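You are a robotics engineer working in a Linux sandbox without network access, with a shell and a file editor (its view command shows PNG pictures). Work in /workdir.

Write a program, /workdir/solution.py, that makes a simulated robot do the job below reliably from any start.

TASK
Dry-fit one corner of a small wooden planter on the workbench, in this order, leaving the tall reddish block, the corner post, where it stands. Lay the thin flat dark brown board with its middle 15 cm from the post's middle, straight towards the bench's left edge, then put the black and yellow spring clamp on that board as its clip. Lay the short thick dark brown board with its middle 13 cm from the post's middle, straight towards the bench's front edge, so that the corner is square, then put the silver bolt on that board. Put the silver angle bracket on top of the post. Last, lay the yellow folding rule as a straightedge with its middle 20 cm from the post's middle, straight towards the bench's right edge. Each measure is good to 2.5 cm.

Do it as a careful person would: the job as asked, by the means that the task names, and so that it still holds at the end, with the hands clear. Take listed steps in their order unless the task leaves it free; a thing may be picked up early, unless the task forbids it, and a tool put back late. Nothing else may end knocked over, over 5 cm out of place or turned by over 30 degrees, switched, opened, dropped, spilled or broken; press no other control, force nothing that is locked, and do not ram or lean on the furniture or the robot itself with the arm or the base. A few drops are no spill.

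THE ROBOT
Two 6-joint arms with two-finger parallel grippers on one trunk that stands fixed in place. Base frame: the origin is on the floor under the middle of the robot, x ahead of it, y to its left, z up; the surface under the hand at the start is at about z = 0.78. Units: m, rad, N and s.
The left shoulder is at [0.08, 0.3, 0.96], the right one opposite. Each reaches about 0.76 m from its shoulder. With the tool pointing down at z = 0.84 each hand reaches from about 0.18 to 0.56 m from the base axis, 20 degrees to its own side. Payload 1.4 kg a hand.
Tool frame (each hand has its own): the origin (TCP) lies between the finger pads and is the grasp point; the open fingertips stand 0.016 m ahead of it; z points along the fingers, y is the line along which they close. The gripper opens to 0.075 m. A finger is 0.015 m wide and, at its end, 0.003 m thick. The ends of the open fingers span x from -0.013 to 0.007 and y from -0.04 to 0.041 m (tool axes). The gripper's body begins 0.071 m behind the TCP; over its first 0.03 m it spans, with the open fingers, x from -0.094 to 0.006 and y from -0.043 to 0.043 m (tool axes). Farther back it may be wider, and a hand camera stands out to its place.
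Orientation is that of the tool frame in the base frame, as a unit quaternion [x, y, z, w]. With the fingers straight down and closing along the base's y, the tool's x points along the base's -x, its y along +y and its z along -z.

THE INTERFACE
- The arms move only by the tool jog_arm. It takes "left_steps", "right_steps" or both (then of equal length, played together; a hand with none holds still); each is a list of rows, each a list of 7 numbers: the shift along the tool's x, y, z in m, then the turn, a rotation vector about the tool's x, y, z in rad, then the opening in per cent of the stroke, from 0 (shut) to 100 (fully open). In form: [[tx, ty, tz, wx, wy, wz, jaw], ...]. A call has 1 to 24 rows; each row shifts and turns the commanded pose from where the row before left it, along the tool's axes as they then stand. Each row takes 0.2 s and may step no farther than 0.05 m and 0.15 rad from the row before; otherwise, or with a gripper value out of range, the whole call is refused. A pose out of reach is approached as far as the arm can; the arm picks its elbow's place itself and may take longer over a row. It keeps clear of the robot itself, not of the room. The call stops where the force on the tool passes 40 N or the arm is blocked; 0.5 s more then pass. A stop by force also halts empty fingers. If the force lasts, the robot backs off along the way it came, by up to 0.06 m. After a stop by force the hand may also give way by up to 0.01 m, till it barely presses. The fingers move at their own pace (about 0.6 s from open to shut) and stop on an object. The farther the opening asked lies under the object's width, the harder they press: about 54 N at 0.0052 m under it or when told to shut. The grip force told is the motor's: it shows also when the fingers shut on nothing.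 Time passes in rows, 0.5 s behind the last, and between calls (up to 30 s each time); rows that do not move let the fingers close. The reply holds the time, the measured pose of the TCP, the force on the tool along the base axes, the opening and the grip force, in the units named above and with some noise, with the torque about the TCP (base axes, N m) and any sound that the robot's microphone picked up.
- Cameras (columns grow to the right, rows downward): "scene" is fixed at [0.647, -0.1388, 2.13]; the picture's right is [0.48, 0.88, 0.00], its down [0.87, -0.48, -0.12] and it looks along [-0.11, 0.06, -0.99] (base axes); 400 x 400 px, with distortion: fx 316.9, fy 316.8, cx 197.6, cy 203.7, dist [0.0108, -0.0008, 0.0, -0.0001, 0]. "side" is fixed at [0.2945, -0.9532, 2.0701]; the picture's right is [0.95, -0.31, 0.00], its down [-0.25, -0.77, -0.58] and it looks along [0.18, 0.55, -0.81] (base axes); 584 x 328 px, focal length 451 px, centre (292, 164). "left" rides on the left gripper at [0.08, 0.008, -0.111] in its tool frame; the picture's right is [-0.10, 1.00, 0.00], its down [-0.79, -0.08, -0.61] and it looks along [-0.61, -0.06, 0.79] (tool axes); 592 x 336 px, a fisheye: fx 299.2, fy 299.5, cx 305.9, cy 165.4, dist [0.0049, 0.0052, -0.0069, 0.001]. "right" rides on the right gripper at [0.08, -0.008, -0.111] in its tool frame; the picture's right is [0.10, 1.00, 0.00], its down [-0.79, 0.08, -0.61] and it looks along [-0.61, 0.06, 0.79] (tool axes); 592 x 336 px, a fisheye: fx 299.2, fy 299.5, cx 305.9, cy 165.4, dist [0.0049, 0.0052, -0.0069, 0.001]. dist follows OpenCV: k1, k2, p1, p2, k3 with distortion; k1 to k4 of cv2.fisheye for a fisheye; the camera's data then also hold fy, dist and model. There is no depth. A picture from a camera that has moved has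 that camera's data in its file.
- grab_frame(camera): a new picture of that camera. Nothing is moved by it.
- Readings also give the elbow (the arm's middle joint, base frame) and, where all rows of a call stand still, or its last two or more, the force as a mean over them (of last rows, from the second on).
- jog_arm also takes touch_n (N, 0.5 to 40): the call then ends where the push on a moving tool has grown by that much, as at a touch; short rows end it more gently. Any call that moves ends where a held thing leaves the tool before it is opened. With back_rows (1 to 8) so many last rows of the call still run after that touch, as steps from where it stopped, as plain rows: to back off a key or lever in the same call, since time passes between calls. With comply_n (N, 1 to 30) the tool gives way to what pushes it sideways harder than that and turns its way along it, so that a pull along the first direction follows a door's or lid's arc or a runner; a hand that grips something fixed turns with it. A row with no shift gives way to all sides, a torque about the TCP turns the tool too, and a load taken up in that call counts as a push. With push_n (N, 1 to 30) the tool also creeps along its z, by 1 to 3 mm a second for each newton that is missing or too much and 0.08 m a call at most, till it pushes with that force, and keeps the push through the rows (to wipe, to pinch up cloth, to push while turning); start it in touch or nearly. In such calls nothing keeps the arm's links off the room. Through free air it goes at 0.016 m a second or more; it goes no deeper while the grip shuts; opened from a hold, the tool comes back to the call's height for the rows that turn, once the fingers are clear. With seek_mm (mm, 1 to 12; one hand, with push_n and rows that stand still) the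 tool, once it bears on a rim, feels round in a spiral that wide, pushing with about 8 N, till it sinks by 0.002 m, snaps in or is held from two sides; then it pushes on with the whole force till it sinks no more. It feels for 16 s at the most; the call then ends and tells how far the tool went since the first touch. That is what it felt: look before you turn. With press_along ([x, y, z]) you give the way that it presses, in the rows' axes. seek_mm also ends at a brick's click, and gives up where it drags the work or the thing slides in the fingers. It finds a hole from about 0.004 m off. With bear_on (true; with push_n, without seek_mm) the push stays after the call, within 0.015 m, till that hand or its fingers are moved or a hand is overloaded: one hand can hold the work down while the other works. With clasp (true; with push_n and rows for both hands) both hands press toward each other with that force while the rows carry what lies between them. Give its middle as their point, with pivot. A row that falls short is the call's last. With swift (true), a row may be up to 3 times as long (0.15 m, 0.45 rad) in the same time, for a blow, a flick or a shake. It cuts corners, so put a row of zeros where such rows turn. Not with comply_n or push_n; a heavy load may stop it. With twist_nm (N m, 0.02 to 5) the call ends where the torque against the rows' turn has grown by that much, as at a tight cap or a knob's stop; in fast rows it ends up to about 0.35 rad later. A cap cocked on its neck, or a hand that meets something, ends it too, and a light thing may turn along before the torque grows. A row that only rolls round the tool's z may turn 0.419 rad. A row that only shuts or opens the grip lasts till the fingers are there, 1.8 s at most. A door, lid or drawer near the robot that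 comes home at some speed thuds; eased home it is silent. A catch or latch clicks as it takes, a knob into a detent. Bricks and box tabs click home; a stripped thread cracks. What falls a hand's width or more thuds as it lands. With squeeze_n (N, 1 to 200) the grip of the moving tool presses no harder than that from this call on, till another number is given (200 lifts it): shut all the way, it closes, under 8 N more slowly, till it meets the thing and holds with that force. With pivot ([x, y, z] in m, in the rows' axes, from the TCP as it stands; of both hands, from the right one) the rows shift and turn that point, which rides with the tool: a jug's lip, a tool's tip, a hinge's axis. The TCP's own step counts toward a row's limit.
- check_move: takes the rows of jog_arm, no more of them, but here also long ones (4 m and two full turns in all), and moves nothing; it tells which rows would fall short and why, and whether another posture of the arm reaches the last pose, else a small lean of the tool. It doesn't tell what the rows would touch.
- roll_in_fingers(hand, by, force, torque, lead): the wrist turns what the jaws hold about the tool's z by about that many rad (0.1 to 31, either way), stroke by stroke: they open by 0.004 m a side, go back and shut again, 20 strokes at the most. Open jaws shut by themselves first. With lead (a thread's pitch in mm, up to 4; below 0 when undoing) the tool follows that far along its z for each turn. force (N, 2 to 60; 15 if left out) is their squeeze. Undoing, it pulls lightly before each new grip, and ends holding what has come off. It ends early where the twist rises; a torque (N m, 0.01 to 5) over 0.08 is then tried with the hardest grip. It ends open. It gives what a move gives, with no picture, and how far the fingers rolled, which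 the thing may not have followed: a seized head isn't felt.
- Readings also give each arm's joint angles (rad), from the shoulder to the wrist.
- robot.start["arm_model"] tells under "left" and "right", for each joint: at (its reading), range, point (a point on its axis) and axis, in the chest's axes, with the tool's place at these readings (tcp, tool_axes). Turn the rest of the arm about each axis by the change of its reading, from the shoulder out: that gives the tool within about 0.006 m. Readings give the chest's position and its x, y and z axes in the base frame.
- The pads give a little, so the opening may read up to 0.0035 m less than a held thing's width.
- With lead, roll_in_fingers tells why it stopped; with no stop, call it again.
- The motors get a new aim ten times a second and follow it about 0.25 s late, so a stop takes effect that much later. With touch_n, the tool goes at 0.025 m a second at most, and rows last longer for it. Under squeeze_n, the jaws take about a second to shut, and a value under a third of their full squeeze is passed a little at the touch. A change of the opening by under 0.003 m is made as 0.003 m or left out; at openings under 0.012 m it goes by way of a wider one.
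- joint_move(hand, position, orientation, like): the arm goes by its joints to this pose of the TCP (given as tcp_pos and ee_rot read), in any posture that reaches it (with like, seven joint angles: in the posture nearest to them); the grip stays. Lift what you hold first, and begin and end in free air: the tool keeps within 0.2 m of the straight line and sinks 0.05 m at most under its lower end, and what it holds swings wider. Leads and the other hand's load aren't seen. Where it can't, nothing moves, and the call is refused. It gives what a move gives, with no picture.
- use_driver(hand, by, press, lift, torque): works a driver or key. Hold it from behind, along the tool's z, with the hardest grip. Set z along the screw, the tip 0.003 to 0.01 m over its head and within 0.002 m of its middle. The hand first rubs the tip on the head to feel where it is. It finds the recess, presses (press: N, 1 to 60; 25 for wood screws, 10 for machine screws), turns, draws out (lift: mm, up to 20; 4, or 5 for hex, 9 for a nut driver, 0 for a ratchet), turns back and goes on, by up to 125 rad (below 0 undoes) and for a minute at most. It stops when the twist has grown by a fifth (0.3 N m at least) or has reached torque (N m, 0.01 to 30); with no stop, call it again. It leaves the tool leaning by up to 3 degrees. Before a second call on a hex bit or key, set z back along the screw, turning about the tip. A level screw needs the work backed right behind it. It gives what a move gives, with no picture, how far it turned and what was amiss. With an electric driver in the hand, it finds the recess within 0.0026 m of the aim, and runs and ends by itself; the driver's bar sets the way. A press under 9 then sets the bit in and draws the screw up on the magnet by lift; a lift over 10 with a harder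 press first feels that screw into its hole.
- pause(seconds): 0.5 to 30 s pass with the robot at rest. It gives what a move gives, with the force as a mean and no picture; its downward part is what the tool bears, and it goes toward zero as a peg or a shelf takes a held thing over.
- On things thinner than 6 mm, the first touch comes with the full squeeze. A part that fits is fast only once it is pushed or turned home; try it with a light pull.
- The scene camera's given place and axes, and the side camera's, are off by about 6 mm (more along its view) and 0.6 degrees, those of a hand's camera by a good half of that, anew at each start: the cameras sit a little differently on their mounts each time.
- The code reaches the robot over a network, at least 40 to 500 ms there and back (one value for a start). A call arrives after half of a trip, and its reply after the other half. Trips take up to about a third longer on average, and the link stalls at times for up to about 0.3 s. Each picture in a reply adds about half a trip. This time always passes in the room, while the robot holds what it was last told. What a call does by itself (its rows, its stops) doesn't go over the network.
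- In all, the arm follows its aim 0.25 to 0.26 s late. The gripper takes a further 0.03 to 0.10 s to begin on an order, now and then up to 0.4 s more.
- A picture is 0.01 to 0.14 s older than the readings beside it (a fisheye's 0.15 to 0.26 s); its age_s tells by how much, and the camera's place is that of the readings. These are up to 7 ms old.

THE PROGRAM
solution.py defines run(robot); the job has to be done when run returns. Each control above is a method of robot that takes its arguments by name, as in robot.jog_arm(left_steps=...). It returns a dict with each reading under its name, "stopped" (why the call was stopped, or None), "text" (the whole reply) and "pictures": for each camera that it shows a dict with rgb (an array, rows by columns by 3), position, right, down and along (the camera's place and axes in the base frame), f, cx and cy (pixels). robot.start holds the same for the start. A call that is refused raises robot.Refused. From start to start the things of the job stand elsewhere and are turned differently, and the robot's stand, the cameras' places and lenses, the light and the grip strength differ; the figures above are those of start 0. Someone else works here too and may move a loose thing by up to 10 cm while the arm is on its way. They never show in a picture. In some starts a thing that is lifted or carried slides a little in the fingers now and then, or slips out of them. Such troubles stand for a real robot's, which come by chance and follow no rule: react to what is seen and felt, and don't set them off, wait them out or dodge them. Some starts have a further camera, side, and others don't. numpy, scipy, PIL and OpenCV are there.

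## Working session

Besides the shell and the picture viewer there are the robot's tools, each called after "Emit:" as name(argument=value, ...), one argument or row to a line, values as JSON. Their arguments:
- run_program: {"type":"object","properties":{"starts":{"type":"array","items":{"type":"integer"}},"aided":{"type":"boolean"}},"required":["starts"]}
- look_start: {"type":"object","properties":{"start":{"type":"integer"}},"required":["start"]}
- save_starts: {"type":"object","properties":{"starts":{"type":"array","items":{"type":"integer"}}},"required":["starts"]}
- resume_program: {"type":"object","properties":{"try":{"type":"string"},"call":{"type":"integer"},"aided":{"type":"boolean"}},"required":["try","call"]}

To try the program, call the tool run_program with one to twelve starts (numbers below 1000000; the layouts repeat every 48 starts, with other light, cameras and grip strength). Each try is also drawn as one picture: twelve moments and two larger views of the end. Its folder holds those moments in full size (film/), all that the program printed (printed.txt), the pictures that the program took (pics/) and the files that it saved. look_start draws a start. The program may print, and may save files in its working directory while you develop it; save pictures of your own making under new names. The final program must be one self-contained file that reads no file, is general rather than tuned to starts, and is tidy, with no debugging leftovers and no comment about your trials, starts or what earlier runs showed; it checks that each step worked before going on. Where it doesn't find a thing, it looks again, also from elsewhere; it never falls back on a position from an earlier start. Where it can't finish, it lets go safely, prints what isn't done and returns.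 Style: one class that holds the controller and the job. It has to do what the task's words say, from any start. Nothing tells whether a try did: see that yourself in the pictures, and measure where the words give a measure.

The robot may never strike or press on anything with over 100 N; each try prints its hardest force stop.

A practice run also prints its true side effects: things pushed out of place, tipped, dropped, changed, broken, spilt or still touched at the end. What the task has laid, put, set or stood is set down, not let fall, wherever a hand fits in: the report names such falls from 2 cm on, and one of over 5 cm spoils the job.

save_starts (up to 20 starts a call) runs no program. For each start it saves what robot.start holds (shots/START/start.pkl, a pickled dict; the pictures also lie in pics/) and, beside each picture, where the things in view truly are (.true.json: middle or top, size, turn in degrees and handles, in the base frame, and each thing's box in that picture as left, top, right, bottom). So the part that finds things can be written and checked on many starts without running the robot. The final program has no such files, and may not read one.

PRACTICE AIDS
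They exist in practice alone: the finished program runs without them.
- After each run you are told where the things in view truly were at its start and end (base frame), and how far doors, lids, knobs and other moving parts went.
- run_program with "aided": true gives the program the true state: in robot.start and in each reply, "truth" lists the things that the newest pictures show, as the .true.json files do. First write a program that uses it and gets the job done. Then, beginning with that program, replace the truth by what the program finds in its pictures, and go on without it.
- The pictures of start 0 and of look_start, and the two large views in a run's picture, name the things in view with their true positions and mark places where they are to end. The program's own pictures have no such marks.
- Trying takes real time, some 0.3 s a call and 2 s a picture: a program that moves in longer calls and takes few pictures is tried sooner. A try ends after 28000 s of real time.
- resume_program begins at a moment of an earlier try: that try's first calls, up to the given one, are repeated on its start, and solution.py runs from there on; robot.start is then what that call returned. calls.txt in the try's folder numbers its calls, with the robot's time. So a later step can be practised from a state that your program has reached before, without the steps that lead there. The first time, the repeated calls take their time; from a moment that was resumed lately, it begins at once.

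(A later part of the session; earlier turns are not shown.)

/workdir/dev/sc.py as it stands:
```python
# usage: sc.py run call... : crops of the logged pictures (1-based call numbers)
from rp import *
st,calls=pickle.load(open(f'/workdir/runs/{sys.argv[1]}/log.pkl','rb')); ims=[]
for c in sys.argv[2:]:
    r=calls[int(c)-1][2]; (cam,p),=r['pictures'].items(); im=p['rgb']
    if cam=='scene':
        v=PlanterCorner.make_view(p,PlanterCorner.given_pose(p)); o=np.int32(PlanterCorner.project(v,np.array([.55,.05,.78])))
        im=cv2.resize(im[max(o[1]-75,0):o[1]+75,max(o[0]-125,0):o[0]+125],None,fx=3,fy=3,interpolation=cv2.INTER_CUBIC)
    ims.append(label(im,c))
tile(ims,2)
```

```bash
cd /workdir; grep -v -E '  (glide|feel)' runs/010_start27/log.txt | cut -c1-170 | awk '/PUT bolt/{f=1} f' | head -70
```

```text
[132 292s] PUT bolt [ 0.398 -0.099  0.82 ] yaw-0 exit [0.    0.    0.035]
[135 299s]    look right reg [ 0.7 -2.9 -2. ] h166
[138 303s]       fingers 75 -> 75.1 N 0.0 F [2. 0. 4.]
[142 309s]    look right reg [ 0.9 -2.1 -0.6] h236
[142 309s]    adopt bolt 0.65/1.00 (-0 2 2d)
[145 314s]    track thick board change 0.210 score 0.62/1.00
[145 314s]    rival thick board 0.71 (1 -2 1d)
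[145 314s]    adopt bracket 0.33/0.77 (-171 124 -134d)
[145 314s]    track bolt change 0.606 score 0.66/1.00
[145 314s]    rival bolt 0.66 (-0 2 1d)
[145 314s] survey thin *(0 1 -0d) post*(-9 -1 1d) thick*(-5 -1 -0d) rule*(3 -0 0d) clamp*(-1 -0 1d) brack(-171 124 -134d) bolt*(-0 2 2d)
[148 325s]    look left reg [0.4 0.8 0.3] h219
[151 331s]    look left reg [-0.3  0.3 -1.7] h221
[154 336s]    look left reg [-0.5 -0.5 -0.8] h227
[154 336s]    adopt bracket 0.36/0.73 (-170 -403 -36d)
[157 356s]    adopt bracket 0.33/0.77 (-171 124 -134d)
[157 356s] survey thin *(0 1 -0d) post*(-9 -1 1d) thick*(-5 -1 -0d) rule*(3 -0 0d) clamp*(-1 -0 1d) brack(-171 124 -134d) bolt*(-0 2 2d)
[160 366s]    look left reg [ 1.4 -0.2  1.6] h302
[163 370s]    look left reg [ 0.7 -1.7  1.9] h301
[166 376s]    look left reg [-0.8  0.3  1.1] h303
[169 381s]    look left reg [-1.5 -0.6  1.5] h263
[173 391s]    look right reg [ 0.9  0.4 -0.2] h304
[176 396s]    look right reg [0.1 1.  0.1] h298
[179 403s]    look right reg [-0.4 -1.3  0.2] h308
[182 407s]    look right reg [-1.9  3.7 -0.2] h289
[182 407s]    adopt post 0.41/1.00 (-10 0 1d)
[182 407s]    rival clamp 0.40 (1 -2 1d)
[182 407s]    adopt clamp 0.40/0.94 (1 -2 1d)
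[182 407s]    adopt bracket 0.28/1.00 (1 -1 -1d)
[182 407s]    rival bolt 0.68 (1 1 1d)
[182 407s]    adopt bolt 0.68/1.00 (1 1 1d)
[182 407s] sweep  thin *(1 -1 -0d) post*(-10 0 1d) thick*(-4 -3 -0d) rule*(4 -2 0d) clamp*(1 -2 1d) brack(1 -1 -1d) bolt*(1 1 1d) S [0. 0. 0. 0.]
Setback: the bracket wasn't where it seemed to be
[186 443s]    adopt bracket 0.32/0.77 (-170 124 -136d)
[186 443s] survey thin *(1 -1 -0d) post*(-10 0 1d) thick*(-4 -3 -0d) rule*(4 -2 0d) clamp*(1 -2 1d) brack(-170 124 -136d) bolt*(1 1 1d)
[189 454s]    look left reg [ 0.6  1.8 -0.7] h214
[192 461s]    look left reg [ 0.   0.2 -2.3] h213
[195 467s]    look left reg [ 0.2  0.5 -2.1] h222
[195 467s]    adopt bracket 0.43/0.54 (-87 63 42d z130)
Setback: the bracket wasn't where it seemed to be
[199 492s] survey thin *(1 -1 -0d) post*(-10 0 1d) thick*(-4 -3 -0d) rule*(4 -2 0d) clamp*(1 -2 1d) brack*(-87 63 42d z130 S1) bolt*(1 1 1d)
[199 492s] PICK rule right w17 open51 tilt6 slant0 cost1.5 at [ 0.433 -0.392  0.8  ] entry [0.    0.    0.035]
[202 498s]    look right reg [2.9 1.  0.8] h164
[202 498s]    fit rule 0.75/0.65 was (4 -2 0d) now (1 -11 0d)
[207 504s]       fingers 0 -> 16.5 N 52.0 F [1. 0. 0.]
[208 506s] PUT rule [ 0.531 -0.295  0.78 ] yaw-90 exit [0.    0.    0.035]
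[212 514s]    look right reg [ 1.1 -0.3 -0.4] h163
[217 520s]       fingers 51 -> 51.6 N 0.0 F [ 2. -0.  0.]
[221 527s]    adopt rule 0.63/1.00 (4 2 0d)
[221 527s] survey thin *(1 -1 -0d) post*(-10 0 1d) thick*(-4 -3 -0d) rule*(4 2 0d) clamp*(1 -2 1d) brack*(-87 63 42d z130 S1) bolt*(1 1 1d)
All steps are done and measured.
RESULT post 0 | thin  -8,2,0d,h20 clamp -2,-12,z22 thick -2,-1,0d,h40 bolt 4,-6,z29 brack 111,-20,z-35 rule -4,-9,0d,h34
```

```bash
cd /workdir && wc -l src/* && ls runs | tail -20
```

```text
  132 src/1_head.py
  210 src/2_shapes.py
  158 src/3_arm.py
  220 src/4_cam.py
  187 src/5_find.py
   91 src/6_path.py
  185 src/7_plan.py
  272 src/8_job.py
 1455 total
006_start8
007_start10
007_start16
007_start17
007_start22
007_start25
007_start3
007_start30
007_start31
007_start33
007_start35
007_start4
007_start9
008_start13
009_start0
009_start8
010_start0
010_start16
010_start27
010_start8
```

```bash
cd /workdir && cat src/1_head* src/2_shapes* src/3_arm*
```

```text
"""Dry-fit one corner of a planter with a two-armed robot.

The overhead camera gives a map of the bench. Every picture of a hand camera is
laid over that map, which tells where the hand truly is and calibrates the arm.
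The things are found by fitting their outlines to the pictures, and every move
is planned against their shapes. After each step the bench is measured again.
"""
from itertools import combinations, product
from types import SimpleNamespace as Record

import cv2
import numpy as np
from scipy.sparse.csgraph import dijkstra
from scipy.spatial import ConvexHull
from scipy.spatial.transform import Rotation

SIDES = ("left", "right")
JOINTS = [0, 1, 3, 4, 5, 6]
BENCH_Z, BENCH_SIZE = 0.78, np.array([0.69, 1.19])
STROKE, PUSH_TILT = 0.075, np.radians(41)
FINGERS_DOWN = np.diag([-1.0, 1.0, -1.0])

# How far each joint trails its aim through friction.
SLACK = np.array([0.004, 0.012, 0.012, 0.007, 0.005, 0.005])

# Sections of a finger from its tip back: tool z, rearmost tool x, thickness.
FINGER = np.array([[0.016, -0.009, 0.003], [0.0, -0.020, 0.005], [-0.012, -0.027, 0.007],
                   [-0.025, -0.035, 0.0105], [-0.04, -0.055, 0.0165], [-0.054, -0.094, 0.023],
                   [-0.068, -0.094, 0.0235]])
FINGER_FRONT, CAMERA_POINTS = 0.006, 8

# The map of the bench: its first cell, the size of a cell and the number of cells.
MAP_ORIGIN, MAP_CELL, MAP_SHAPE = np.array([0.2, -0.66]), 0.002, (400, 680)

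# The calibration vector: the overhead camera's error (x, y, turn, scale), then for each
# arm its joints' offsets, its camera's seat and the play of its joints in this posture.
OFFSET = {"left": slice(4, 10), "right": slice(22, 28)}
SEAT = {"left": slice(10, 16), "right": slice(28, 34)}
PLAY = {"left": slice(16, 22), "right": slice(34, 40)}
ARM_SPREAD = [0.022, 0.012, 0.014, 0.055, 0.03, 0.04] + [0.0035] * 3 + [0.006] * 3 + [0.007] * 6
SPREAD = np.array([0.014, 0.014, 0.004, 0.007] + ARM_SPREAD * 2)

# Colour classes, and the planes of a picture's feature stack that hold them.
WALNUT, CHERRY, YELLOW, BLACK, SILVER = range(5)


def frame(position, rotation=np.eye(3)):
    position, rotation = np.asarray(position, float), np.asarray(rotation, float)
    pose = np.zeros(np.broadcast_shapes(position.shape[:-1], rotation.shape[:-2]) + (4, 4))
    pose[..., :3, :3], pose[..., :3, 3], pose[..., 3, 3] = rotation, position, 1.0
    return pose


def turn(axis, angle):
    angle = np.asarray(angle, float)
    vectors = angle.reshape(-1, 1) * np.asarray(axis, float)
    return Rotation.from_rotvec(vectors).as_matrix().reshape(angle.shape + (3, 3))


def flat_pose(x, y, z, yaw):
    x, y, z, yaw = np.broadcast_arrays(x, y, z, yaw)
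    return frame(np.stack([x, y, z], -1), turn([0, 0, 1], yaw))


def tool_axes(yaw, tilt=0.0, lean=0.0):
    """Fingers down, leant along the way they close, tilted ahead, then turned."""
    return turn([0, 0, 1], yaw) @ turn([0, -1, 0], tilt) @ turn([1, 0, 0], lean) @ FINGERS_DOWN


def yaw_of(pose):
    return np.arctan2(pose[..., 1, 0], pose[..., 0, 0])


def inverse(pose):
    rotation = np.swapaxes(pose[..., :3, :3], -1, -2)
    return frame(-(rotation @ pose[..., :3, 3:])[..., 0], rotation)


def carry(pose, points):
    """Points (n, 3) in the frames of one or many poses."""
    return np.asarray(points) @ np.swapaxes(pose[..., :3, :3], -1, -2) + pose[..., None, :3, 3]


def shifted(pose, shift):
    return frame(pose[..., :3, 3] + shift, pose[..., :3, :3])


def nudged(pose, change):
    return frame(pose[:3, 3] + change[:3], Rotation.from_rotvec(change[3:]).as_matrix() @ pose[:3, :3])


def change_between(first, second):
    rotation = Rotation.from_matrix(second[:3, :3] @ first[:3, :3].T)
    return np.r_[second[:3, 3] - first[:3, 3], rotation.as_rotvec()]


def gap_between(first, second):
    return np.linalg.norm(first[..., :3, 3] - second[..., :3, 3], axis=-1)


def unit(vectors):
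    return vectors / (np.linalg.norm(vectors, axis=-1, keepdims=True) + 1e-12)


def ramp(value, zero, one):
    return np.clip((value - zero) / (one - zero), 0.0, 1.0)


def blur(image, sigma, sigma_along=None):
    return cv2.GaussianBlur(image, (0, 0), sigma_along or sigma, sigmaY=sigma)


def sample(image, pixels):
    """An image's values at any array of pixel places, zero outside it."""
    flat = np.asarray(pixels, np.float32).reshape(-1, 2)
    rows = np.pad(flat, ((0, 512 - len(flat) % 512), (0, 0))).reshape(-1, 512, 2)
    values = cv2.remap(image, rows, None, cv2.INTER_LINEAR).reshape((-1,) + image.shape[2:])
    return values[:len(flat)].reshape(pixels.shape[:-1] + image.shape[2:])


def block(*ranges):
    return np.stack(np.meshgrid(*ranges, indexing="ij"), -1).reshape(-1, len(ranges)).astype(float)


def rod(start, end, half_width, half_height, sides=8):
    """Corners of a level prism between two points."""
    across = unit(np.cross(np.subtract(end, start), [0, 0, 1.0]))
    angles = (np.arange(sides) + (0.5 if sides % 4 == 0 else 0.0)) * 2 * np.pi / sides
    ring = np.outer(np.cos(angles), across) * half_width + np.outer(np.sin(angles), [0, 0, half_height])
    return np.vstack([ring + start, ring + end])


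def plank(length, width, height, colour):
    """A model: its coloured convex parts, its grips (a point, the way to close, the width), its holes."""
    spots = np.linspace(-1, 1, 9) * min(length / 2 - 0.014, 0.066)
    grips = [((x, 0, 0), way, span) for x in spots for way, span in (((0, 1, 0), width), ((0, 0, 1), height))]
    return [(block(*np.outer([length, width, height], [-0.5, 0.5])), colour)], grips, []


def spring_clamp():
    parts = [(block((0.059, 0.078), (-0.0065, 0.0065), (-0.011, 0.011)), YELLOW)]
    for sign in (-1, 1):
        spine = np.c_[[0.066, 0.048, 0.008, -0.026, -0.066], sign * np.array([11, 19, 21, 25.5, 36]) / 1000, np.zeros(5)]
        parts.append((rod((-0.028, 0.0365 * sign, 0), (-0.074, 0.04 * sign, 0), 0.0075, 0.012), YELLOW))
        parts += [(rod(start, end, 0.007, 0.012), BLACK) for start, end in zip(spine, spine[1:])]
    handles = [((-0.045, 0.0355 * sign, 0), (0.14 * sign, 0.99, 0), 0.016) for sign in (-1, 1)]
    return parts, [((0.018, 0, 0), (0, 1, 0), 0.057)] + handles, []


def bolt():
    parts = [(rod((-0.029, 0, 0), (-0.021, 0, 0), 0.0098, 0.0098, 6), SILVER),
             (rod((-0.021, 0, -0.0005), (0.029, 0, -0.003), 0.005, 0.005), SILVER)]
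    return parts, [((-0.003, 0, -0.0015), (0, 1, 0), 0.01), ((0, 0, -0.002), (1, 0, 0), 0.058)], []


def angle_bracket():
    parts = [(block((-0.03, 0.03), (-0.02, 0.02), (0, 0.003)), SILVER),
             (block((-0.03, -0.027), (-0.02, 0.02), (0, 0.06)), SILVER)]
    grips = [((-0.0285, 0, 0.042), (1, 0, 0), 0.003), ((0.012, 0, 0.0015), (0, 0, 1), 0.003),
             ((-0.0285, 0, 0.036), (0, 1, 0), 0.04), ((-0.0285, 0, 0.016), (0, 1, 0), 0.04)]
    ring = 0.0065 * np.array([(0, 0), (1, 0), (0, 1), (-1, 0), (0, -1)])
    spots = (np.array([(0.024, -0.008), (0.038, 0.008), (0.052, -0.008)])[:, None] + ring).reshape(-1, 2)
    holes = [(along - 0.03, across, 0.002) for along, across in spots] + [(-0.0285, across, along) for along, across in spots]
    return parts, grips, holes


# Each thing's parts and grips, and the rotation vectors of the ways in which it may lie.
AS_IS, ON_SIDE, AS_ROOF = (0, 0, 0), (np.pi / 2, 0, 0), (0, 3 * np.pi / 4, 0)
MODELS = {
    "thin board": (plank(0.16, 0.06, 0.02, WALNUT), [AS_IS, ON_SIDE]),
    "post": (plank(0.1, 0.08, 0.13, CHERRY), [AS_IS]),
    "thick board": (plank(0.11, 0.05, 0.04, WALNUT), [AS_IS, ON_SIDE]),
    "rule": (plank(0.233, 0.017, 0.034, YELLOW), [AS_IS, ON_SIDE]),
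    "clamp": (spring_clamp(), [AS_IS]),
    "bracket": (angle_bracket(), [AS_IS, ON_SIDE, AS_ROOF]),
    "bolt": (bolt(), [AS_IS]),
}

# The job in its order. A thing goes on another one, or on the bench at an offset from the
# post (ahead, to the left) with its length along that offset.
STEPS = {"thin board": (0.0, 0.15), "clamp": "thin board", "thick board": (-0.13, 0.0),
         "bolt": "thick board", "bracket": "post", "rule": (0.0, -0.2)}


# The point of a thing that goes over the middle of the one it is put on.
SEATS = {"clamp": (0.0, 0.01), "bolt": (-0.003, 0.0), "bracket": (-0.006, 0.0)}

# Where the left hand goes to look over the bench (the right one mirrored): x, y, z, turn, tilt.
LOOKOUTS = [(0.4, 0.28, 0.97, -0.17, 0.0), (0.47, 0.26, 0.975, -1.66, 0.09),
            (0.41, 0.1, 0.98, 0.96, 0.09), (0.52, 0.18, 0.98, -0.35, 0.42)]


class Setback(Exception):
    """A move didn't go as planned, so the bench has to be looked at again."""


class PlanterCorner:
    """The controller and the job."""

    def __init__(self, robot):
        self.robot, self.reply = robot, robot.start
        self.random = np.random.default_rng(0)
        self.calibration, self.doubt = np.zeros(len(SPREAD)), np.diag(SPREAD ** 2)
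        self.arms = {side: self.build_arm(side) for side in SIDES}
        self.things = {name: Record(name=name, pose=None, shape=None, upset=False, checked=False, moves=0,
                                    shapes=[self.build_shape(*model, way) for way in ways])
                       for name, (model, ways) in MODELS.items()}
        rows, columns = np.indices(MAP_SHAPE) * MAP_CELL
        self.cells = np.dstack([rows + MAP_ORIGIN[0], columns + MAP_ORIGIN[1], 0 * rows + BENCH_Z])
        self.overhead = self.given_pose(robot.start["pictures"]["scene"])
        self.trunk = self.crate(np.eye(4), (-0.3, -0.37, 0), (0.11, 0.37, 0.93))
        self.bench = self.map = self.scene = None
        self.clutter, self.done = [], set()

    # ------------------------------------------------------------------ shapes

    def build_shape(self, parts, grips, holes, way):
        """A thing lying one way, with its origin under its middle."""
        rotation = Rotation.from_rotvec(way).as_matrix()
        corners = np.vstack([part for part, _ in parts]) @ rotation.T
        low, high = corners.min(0), corners.max(0)
        move = frame([*-(low + high)[:2] / 2, -low[2]], rotation)
        parts = [(carry(move, part), colour) for part, colour in parts]
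        shape = Record(parts=parts, size=high - low, edges=self.edge_samples(parts),
                       boxes=np.array([[part.min(0), part.max(0)] for part, _ in parts]),
                       holes=carry(move, np.reshape(holes, (-1, 3))), period=np.pi if len(parts) == 1 else 2 * np.pi)
        shape.skin = np.vstack([shape.edges.points[::2]] + [
            block(*[np.arange(start + 0.008, end - 0.004, 0.014) for start, end in box.T[:2]], box[:1, 2])
            for box in shape.boxes])
        shape.grasps = self.build_grasps(shape, [(carry(move, [point])[0], rotation @ closing, width)
                                                 for point, closing, width in grips])
        return shape

    @staticmethod
    def edge_samples(parts):
        """Points along the parts' edges, with the faces that meet there."""
        hulls, found = [ConvexHull(part) for part, _ in parts], []
        spacing = np.clip(np.ptp(np.vstack([part for part, _ in parts]), axis=0).max() / 18, 0.003, 0.008)
        for hull, (part, colour) in zip(hulls, parts):
            for face, neighbours in enumerate(hull.neighbors):
                for other in neighbours[neighbours > face]:
                    first, second = hull.equations[[face, other], :3]
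                    if first @ second > 0.99:
                        continue
                    start, end = part[np.intersect1d(hull.simplices[face], hull.simplices[other])]
                    length = np.linalg.norm(end - start)
                    count = int(np.ceil(length / spacing))
                    for point in start + np.outer((np.arange(count) + 0.5) / count, end - start):
                        if not any((rest.equations @ [*point, 1]).max() < 0.001 for rest in hulls if rest is not hull):
                            found.append((point, (end - start) / count, first, second, colour))
        return Record(**dict(zip(("points", "steps", "first", "second", "colours"), map(np.array, zip(*found)))))

    def build_grasps(self, shape, grips):
        """Ways to take a thing, in its own frame: the tool's pose as it closes and once it holds."""
        index, flip, tilt, lean, skew, spare, depth = block(
            range(len(grips)), (0, np.pi), np.radians(np.arange(-24, 61, 6)), np.arange(-4, 5) * 0.15,
            np.arange(-2, 3) * 0.3, (0.034, 0.014), (0.016, 0.006)).T
        points, closing, widths = (np.array(column)[index.astype(int)] for column in zip(*grips))
        openings = np.minimum(widths + spare + 0.02 * np.hypot(skew, lean), STROKE)
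        floor = np.clip(0.25 * points[:, 2] - 0.0005, 0.001, 0.004) + 0.0075 * np.abs(np.sin(tilt))
        room = (points[:, 2] - floor - openings / 2 * np.abs(np.sin(lean))) / np.cos(tilt)
        beyond = np.minimum(depth, room)
        swing = np.abs(skew) * (shape.size[0] / 2 + np.abs(points[:, 0]))
        aligns = (np.abs(lean) < 0.31) & (np.abs(tilt * lean) < 0.065) & (skew * lean == 0)
        aligns &= swing <= 0.045 * (widths < 0.0195)
        aligns |= (widths < 0.005) & (np.hypot(lean, skew) < 0.7)
        costs = (2 * (tilt - 0.1) ** 2 + (np.hypot(*points.T[:2]) / 0.045) ** 2 + 14 * np.abs(lean) + 8 * np.abs(skew)
                 + 1.5 * (spare < 0.02) + 1.5 * (depth < 0.01) + 1.5 * (np.abs(closing[:, 0]) > 0.9))
        yaw = np.arctan2(closing[:, 1], closing[:, 0]) - np.pi / 2 + flip
        poses, holds = (frame(points, axes) @ frame(np.c_[0 * yaw + 0.0015, 0 * yaw, beyond - FINGER[0, 0]])
                        for axes in (tool_axes(yaw + skew, tilt, lean), tool_axes(yaw, tilt)))
        fit = aligns & (np.abs(closing[:, 2]) < 0.1) & (widths < 0.065) & (room > 0.012 * (depth < 0.01))
        poses, holds, widths, openings, costs = (values[fit] for values in (poses, holds, widths, openings, costs))
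        hand = carry(poses, self.hand_points(openings))
        free = (hand[..., 2].min(1) > 0) & (self.distance(shape.boxes, hand).min(1) > 0.003)
        free &= hand[:, -CAMERA_POINTS:, 2].min(1) > 0.008
        ways = np.stack([np.tile([0, 0, 1.0], (len(poses), 1)), unit([0, 0, 0.3] - poses[:, :3, 2])], 1)
        outline = np.array([[shape.boxes[:, 0].min(0), shape.boxes[:, 1].max(0)]])
        lengths = np.full(ways.shape[:2], 0.035)
        for _ in range(8):
            moved = hand[:, None] + (ways * lengths[..., None])[:, :, None]
            lengths += 0.008 * (self.distance(outline, moved).min(2) < 0.016)
        return Record(poses=poses[free], holds=holds[free], exits=(ways * lengths[..., None])[free],
                      widths=widths[free], openings=openings[free], costs=costs[free])

    @staticmethod
    def hand_points(opening):
        """Points on the fingers, the gripper's body and last the camera, in the tool frame."""
        depths = np.array([0.016, 0.008, 0, -0.012, -0.025, -0.04, -0.054, -0.068])
        rears, thicknesses = (np.interp(-depths, -FINGER[:, 0], FINGER[:, column]) for column in (1, 2))
        fingers = np.vstack([block(np.linspace(rear, FINGER_FRONT, int((FINGER_FRONT - rear) / 0.02) + 2),
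                                   (-thick, -1e-6, 1e-6, thick), (z,))
                             for z, rear, thick in zip(depths, rears, thicknesses)])
        points = np.vstack([fingers, block(np.linspace(-0.096, 0.006, 5), np.linspace(-0.043, 0.043, 4), (-0.07, -0.097)),
                            block((0.02, 0.045), (0,), (-0.12,)), block((0.07, 0.1), (-0.022, 0.022), (-0.105, -0.138))])
        outward = np.sign(points) * [0, 0.5, 0] * (np.arange(len(points)) < len(fingers))[:, None]
        return points + np.multiply.outer(opening, outward)

    def arm_spheres(self, arm, joints, opening):
        """Spheres that cover an arm from its elbow on, the wrist's first."""
        tool, places = self.chain(arm, joints)
        wrist = carry(tool, [arm.wrist + [0, 0, 0.045], arm.wrist])
        shares = np.linspace(0, 1, 6)[:, None]
        forearm = places[..., 3:4, :] * (1 - shares) + places[..., 2:3, :] * shares
        hand = carry(tool, self.hand_points(opening))
        radii = np.r_[0.04, 0.05, 0.05, [0.045] * 5, np.zeros(hand.shape[-2])]
        return np.concatenate([wrist, forearm, hand], -2), radii

    @staticmethod
    def distance(boxes, points):
        """How far points lie outside the nearest of some boxes."""
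        nearest = np.inf
        for low, high in boxes:
            x, y, z = (np.maximum(low[k] - points[..., k], points[..., k] - high[k]) for k in range(3))
            outside = np.sqrt(np.maximum(x, 0) ** 2 + np.maximum(y, 0) ** 2 + np.maximum(z, 0) ** 2)
            nearest = np.minimum(nearest, outside + np.minimum(np.maximum(np.maximum(x, y), z), 0))
        return nearest

    def clearance(self, points, bodies, radii=0.0):
        """For each of many sets of points, the gap to the nearest body, up to 6 cm."""
        gaps = np.full(len(points), 0.06)
        low, high = (points - np.reshape(radii, (-1, 1))).min(1), (points + np.reshape(radii, (-1, 1))).max(1)
        for body in bodies:
            corners = carry(body.pose, block(*np.c_[body.shape.boxes[:, 0].min(0), body.shape.boxes[:, 1].max(0)]))
            near = np.maximum(corners.min(0) - high, low - corners.max(0)).max(1) < gaps
            if near.any():
                local = (points[near] - body.pose[:3, 3]) @ body.pose[:3, :3]
                gaps[near] = np.minimum(gaps[near], (self.distance(body.shape.boxes, local) - radii).min(1))
        return gaps

    @staticmethod
    def crate(pose, low, high):
        return Record(name="obstacle", pose=pose, shape=Record(boxes=np.array([[low, high]], float)))

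    def bodies(self, *left_out):
        return [thing for thing in self.things.values()
                if thing.pose is not None and thing.name not in left_out] + self.clutter

    def on_bench(self, points, margin):
        low, high = self.bench
        return ((points[..., :2] > low + margin) & (points[..., :2] < high - margin)).all(-1)

    # ------------------------------------------------------------------ kinematics

    def build_arm(self, side):
        """The arm's joints at zero readings, and its camera's place on the tool."""
        start = self.robot.start
        model = start["arm_model"][side]
        points = np.array(model["point"])[JOINTS] + start["chest position"]
        axes = unit(np.array(model["axis"])[JOINTS])
        tool = frame(np.add(model["tcp"], start["chest position"]), np.transpose(model["tool_axes"]))
        for j, angle in enumerate(np.array(model["at"])[JOINTS]):
            rotation = turn(axes[j], -angle)
            undo = frame(points[j] - rotation @ points[j], rotation)
            points[j:], axes[j:], tool = carry(undo, points[j:]), axes[j:] @ rotation.T, undo @ tool
        tool[:3, :3] = np.round(tool[:3, :3])
        wrist = np.array([points[5, 0], points[4, 1], points[4, 2]])
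        arm = Record(side=side, sign=1 if side == "left" else -1, points=points, axes=np.round(axes),
                     tool=tool, wrist=carry(inverse(tool), [wrist])[0],
                     limits=np.array(model["range"])[JOINTS], opening=STROKE, held=None, grip=None, way_out=None)
        arm.aim = self.chain(arm, self.read_joints(arm))[0]
        arm.camera = inverse(arm.aim) @ self.given_pose(start["pictures"][side])
        return arm

    @staticmethod
    def chain(arm, joints):
        """The tool's pose and the joints' places for one or many postures."""
        pose, places = frame(np.zeros(joints.shape[:-1] + (3,))), []
        for j in range(6):
            places.append(carry(pose, arm.points[j:j + 1]))
            rotation = turn(arm.axes[j], joints[..., j])
            pose = pose @ frame(arm.points[j] - rotation @ arm.points[j], rotation)
        return pose @ arm.tool, np.concatenate(places, -2)

    def solve(self, arm, poses):
        """Postures for tool poses, and how much reach is left (below zero: out of reach)."""
        x_axis, z_axis = poses[..., :3, 0], poses[..., :3, 2]
        base, shoulder, elbow, bend_point, hand_point = arm.points[:5]
        wrist = carry(poses, [arm.wrist])[..., 0, :] - [base[0], base[1], shoulder[2]]
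        heading = np.arctan2(wrist[..., 1], wrist[..., 0])
        outward = np.stack([np.cos(heading), np.sin(heading), 0 * heading], -1)
        pitch = np.arctan2((z_axis * outward).sum(-1), z_axis[..., 2]) % (2 * np.pi)
        link = hand_point[2] - bend_point[2]
        out = (wrist * outward).sum(-1) - (shoulder - base)[0] - link * np.sin(pitch)
        up = wrist[..., 2] - link * np.cos(pitch)
        upper, lower = np.linalg.norm(elbow - shoulder), np.linalg.norm(bend_point - elbow)
        span = np.hypot(out, up)
        bend = np.arccos(np.clip((span ** 2 - upper ** 2 - lower ** 2) / (2 * upper * lower), -1, 1))
        raised = np.arctan2(out, up) - np.arctan2(lower * np.sin(bend), upper + lower * np.cos(bend))
        folded = bend + np.arctan2(*(bend_point - elbow)[[0, 2]] * [-1, 1])
        swing = np.arcsin(np.clip(np.cross(outward, z_axis)[..., 2], -1, 1))
        pivot = outward * np.cos(pitch)[..., None] - np.sin(pitch)[..., None] * [0, 0, 1]
        roll = np.arctan2((np.cross(pivot, x_axis) * z_axis).sum(-1), (pivot * x_axis).sum(-1))
        joints = np.stack([-arm.sign * heading, raised, folded, pitch - raised - folded,
                           np.pi / 2 + arm.sign * swing, -arm.sign * roll], -1)
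        return joints, np.minimum(upper + lower - span, 0.1 * self.joint_room(arm, joints))

    def joint_room(self, arm, joints):
        """How far the postures are from the nearest stop that the motors keep to."""
        read = joints - self.calibration[OFFSET[arm.side]]
        return np.minimum(read - arm.limits[:, 0], arm.limits[:, 1] - read).min(-1)

    def read_joints(self, arm):
        return np.array(self.reply[arm.side + "_joint angles"])[JOINTS]

    def joint_error(self, arm, calibration=None):
        calibration = self.calibration if calibration is None else calibration
        return calibration[OFFSET[arm.side]] + calibration[PLAY[arm.side]]

    def posture(self, arm):
        return self.read_joints(arm) + self.joint_error(arm)

    def tool_pose(self, arm):
        return self.chain(arm, self.posture(arm))[0]

    def grip_width(self, arm):
        return self.reply[arm.side + "_grip_width"]

    # ------------------------------------------------------------------ motion

    @staticmethod
    def rows_through(arm, aims):
        """Rows that take the arm's aim through these poses, none of them too long."""
        rows = []
        for aim in aims:
            start, change = arm.aim, change_between(arm.aim, aim)
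            count = int(max(np.linalg.norm(change[:3]) / 0.048, np.linalg.norm(change[3:]) / 0.146)) + 1
            for share in np.arange(1, count + 1) / count:
                step = inverse(arm.aim) @ nudged(start, share * change)
                rows.append(np.r_[step[:3, 3], Rotation.from_matrix(step[:3, :3]).as_rotvec(),
                                  min(100 * arm.opening / STROKE, 100)].tolist())
                arm.aim = nudged(start, share * change)
        return rows

    def jog(self, aims):
        """Play a list of aims for each side given."""
        rows = {side + "_steps": self.rows_through(self.arms[side], path) for side, path in aims.items()}
        count = max(map(len, rows.values()))
        for steps in rows.values():
            steps += [[0.0] * 6 + steps[-1][6:]] * (count - len(steps))
        for first in range(0, count, 24):
            self.reply = self.robot.jog_arm(**{key: steps[first:first + 24] for key, steps in rows.items()})
            if self.reply["stopped"]:
                for arm in map(self.arms.get, aims):
                    arm.aim = self.chain(arm, self.read_joints(arm))[0]
                raise Setback(self.reply["stopped"])

    def aims_along(self, arm, postures, pace):
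        """Aims along a joint path that start and end gently and go at most `pace` m a row."""
        postures = np.array(postures) - self.calibration[OFFSET[arm.side]]
        postures[0] = self.solve(arm, arm.aim)[0]
        fine = np.vstack([np.linspace(a, b, 60) for a, b in zip(postures, postures[1:])])
        poses = self.chain(arm, fine)[0]
        steps = inverse(poses[:-1]) @ poses[1:]
        rows = np.maximum(np.linalg.norm(steps[:, :3, 3], axis=1) / pace,
                          Rotation.from_matrix(steps[:, :3, :3]).magnitude() / 0.135)
        rows = np.r_[0, np.cumsum(rows + 1e-9)]
        count = int(np.ceil(rows[-1])) + 2
        weights = np.minimum(np.minimum(np.arange(count) + 1, count - np.arange(count)) / 2, 1)
        marks = np.cumsum(weights) / weights.sum() * rows[-1]
        aims = self.chain(arm, np.stack([np.interp(marks, rows, column) for column in fine.T], -1))[0]
        miss = change_between(poses[0], arm.aim)
        return [nudged(aim, miss * (1 - mark / marks[-1])) for aim, mark in zip(aims, marks)]

    def follow(self, paths, pace=0.035):
        """Take arms along joint paths through free air, given by side."""
        for side in paths:
            play = PLAY[side]
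            self.calibration[play], self.doubt[play], self.doubt[:, play] = 0, 0, 0
            self.doubt[play, play] = np.diag(SPREAD[play] ** 2)
        self.jog({side: self.aims_along(self.arms[side], path, pace) for side, path in paths.items()})
        for arm in map(self.arms.get, paths):
            lag = self.solve(arm, arm.aim)[0] - self.read_joints(arm)
            if (np.abs(lag) > 2 * SLACK + 0.015).any():
                arm.aim = self.chain(arm, self.read_joints(arm) + np.clip(lag, -SLACK, SLACK))[0]

    def glide(self, arm, goal, pace=0.015):
        """Move the tool straight to a pose near by, aiming ahead of each joint by its slack."""
        start, read = self.tool_pose(arm), self.read_joints(arm)
        change = change_between(start, goal)
        count = int(max(np.linalg.norm(change[:3]) / pace, np.linalg.norm(change[3:]) / 0.08)) + 1
        postures = self.solve(arm, np.array([nudged(start, change * (k + 1) / count) for k in range(count)]))[0]
        postures -= self.joint_error(arm)
        lag, way = self.solve(arm, arm.aim)[0] - read, np.sign(postures[-1] - read)
        moving = ramp(np.abs(postures[-1] - read), 0.0, SLACK / 2)
        lead = moving * way * np.maximum(way * lag, SLACK) + (1 - moving) * np.clip(lag, -SLACK, SLACK)
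        self.jog({arm.side: self.chain(arm, postures + lead)[0]})
        return gap_between(self.tool_pose(arm), goal)

    def settle(self, arm, goal, pace=0.015):
        """Glide to a pose and mend a small miss. Returns how far from it the tool stays."""
        before, gap = np.inf, self.glide(arm, goal, pace)
        while 0.002 < gap < min(before - 0.001, 0.013):
            before, gap = gap, self.glide(arm, goal, pace)
        return gap

    def set_fingers(self, arm, opening):
        arm.opening = opening
        self.jog({arm.side: [arm.aim]})
```

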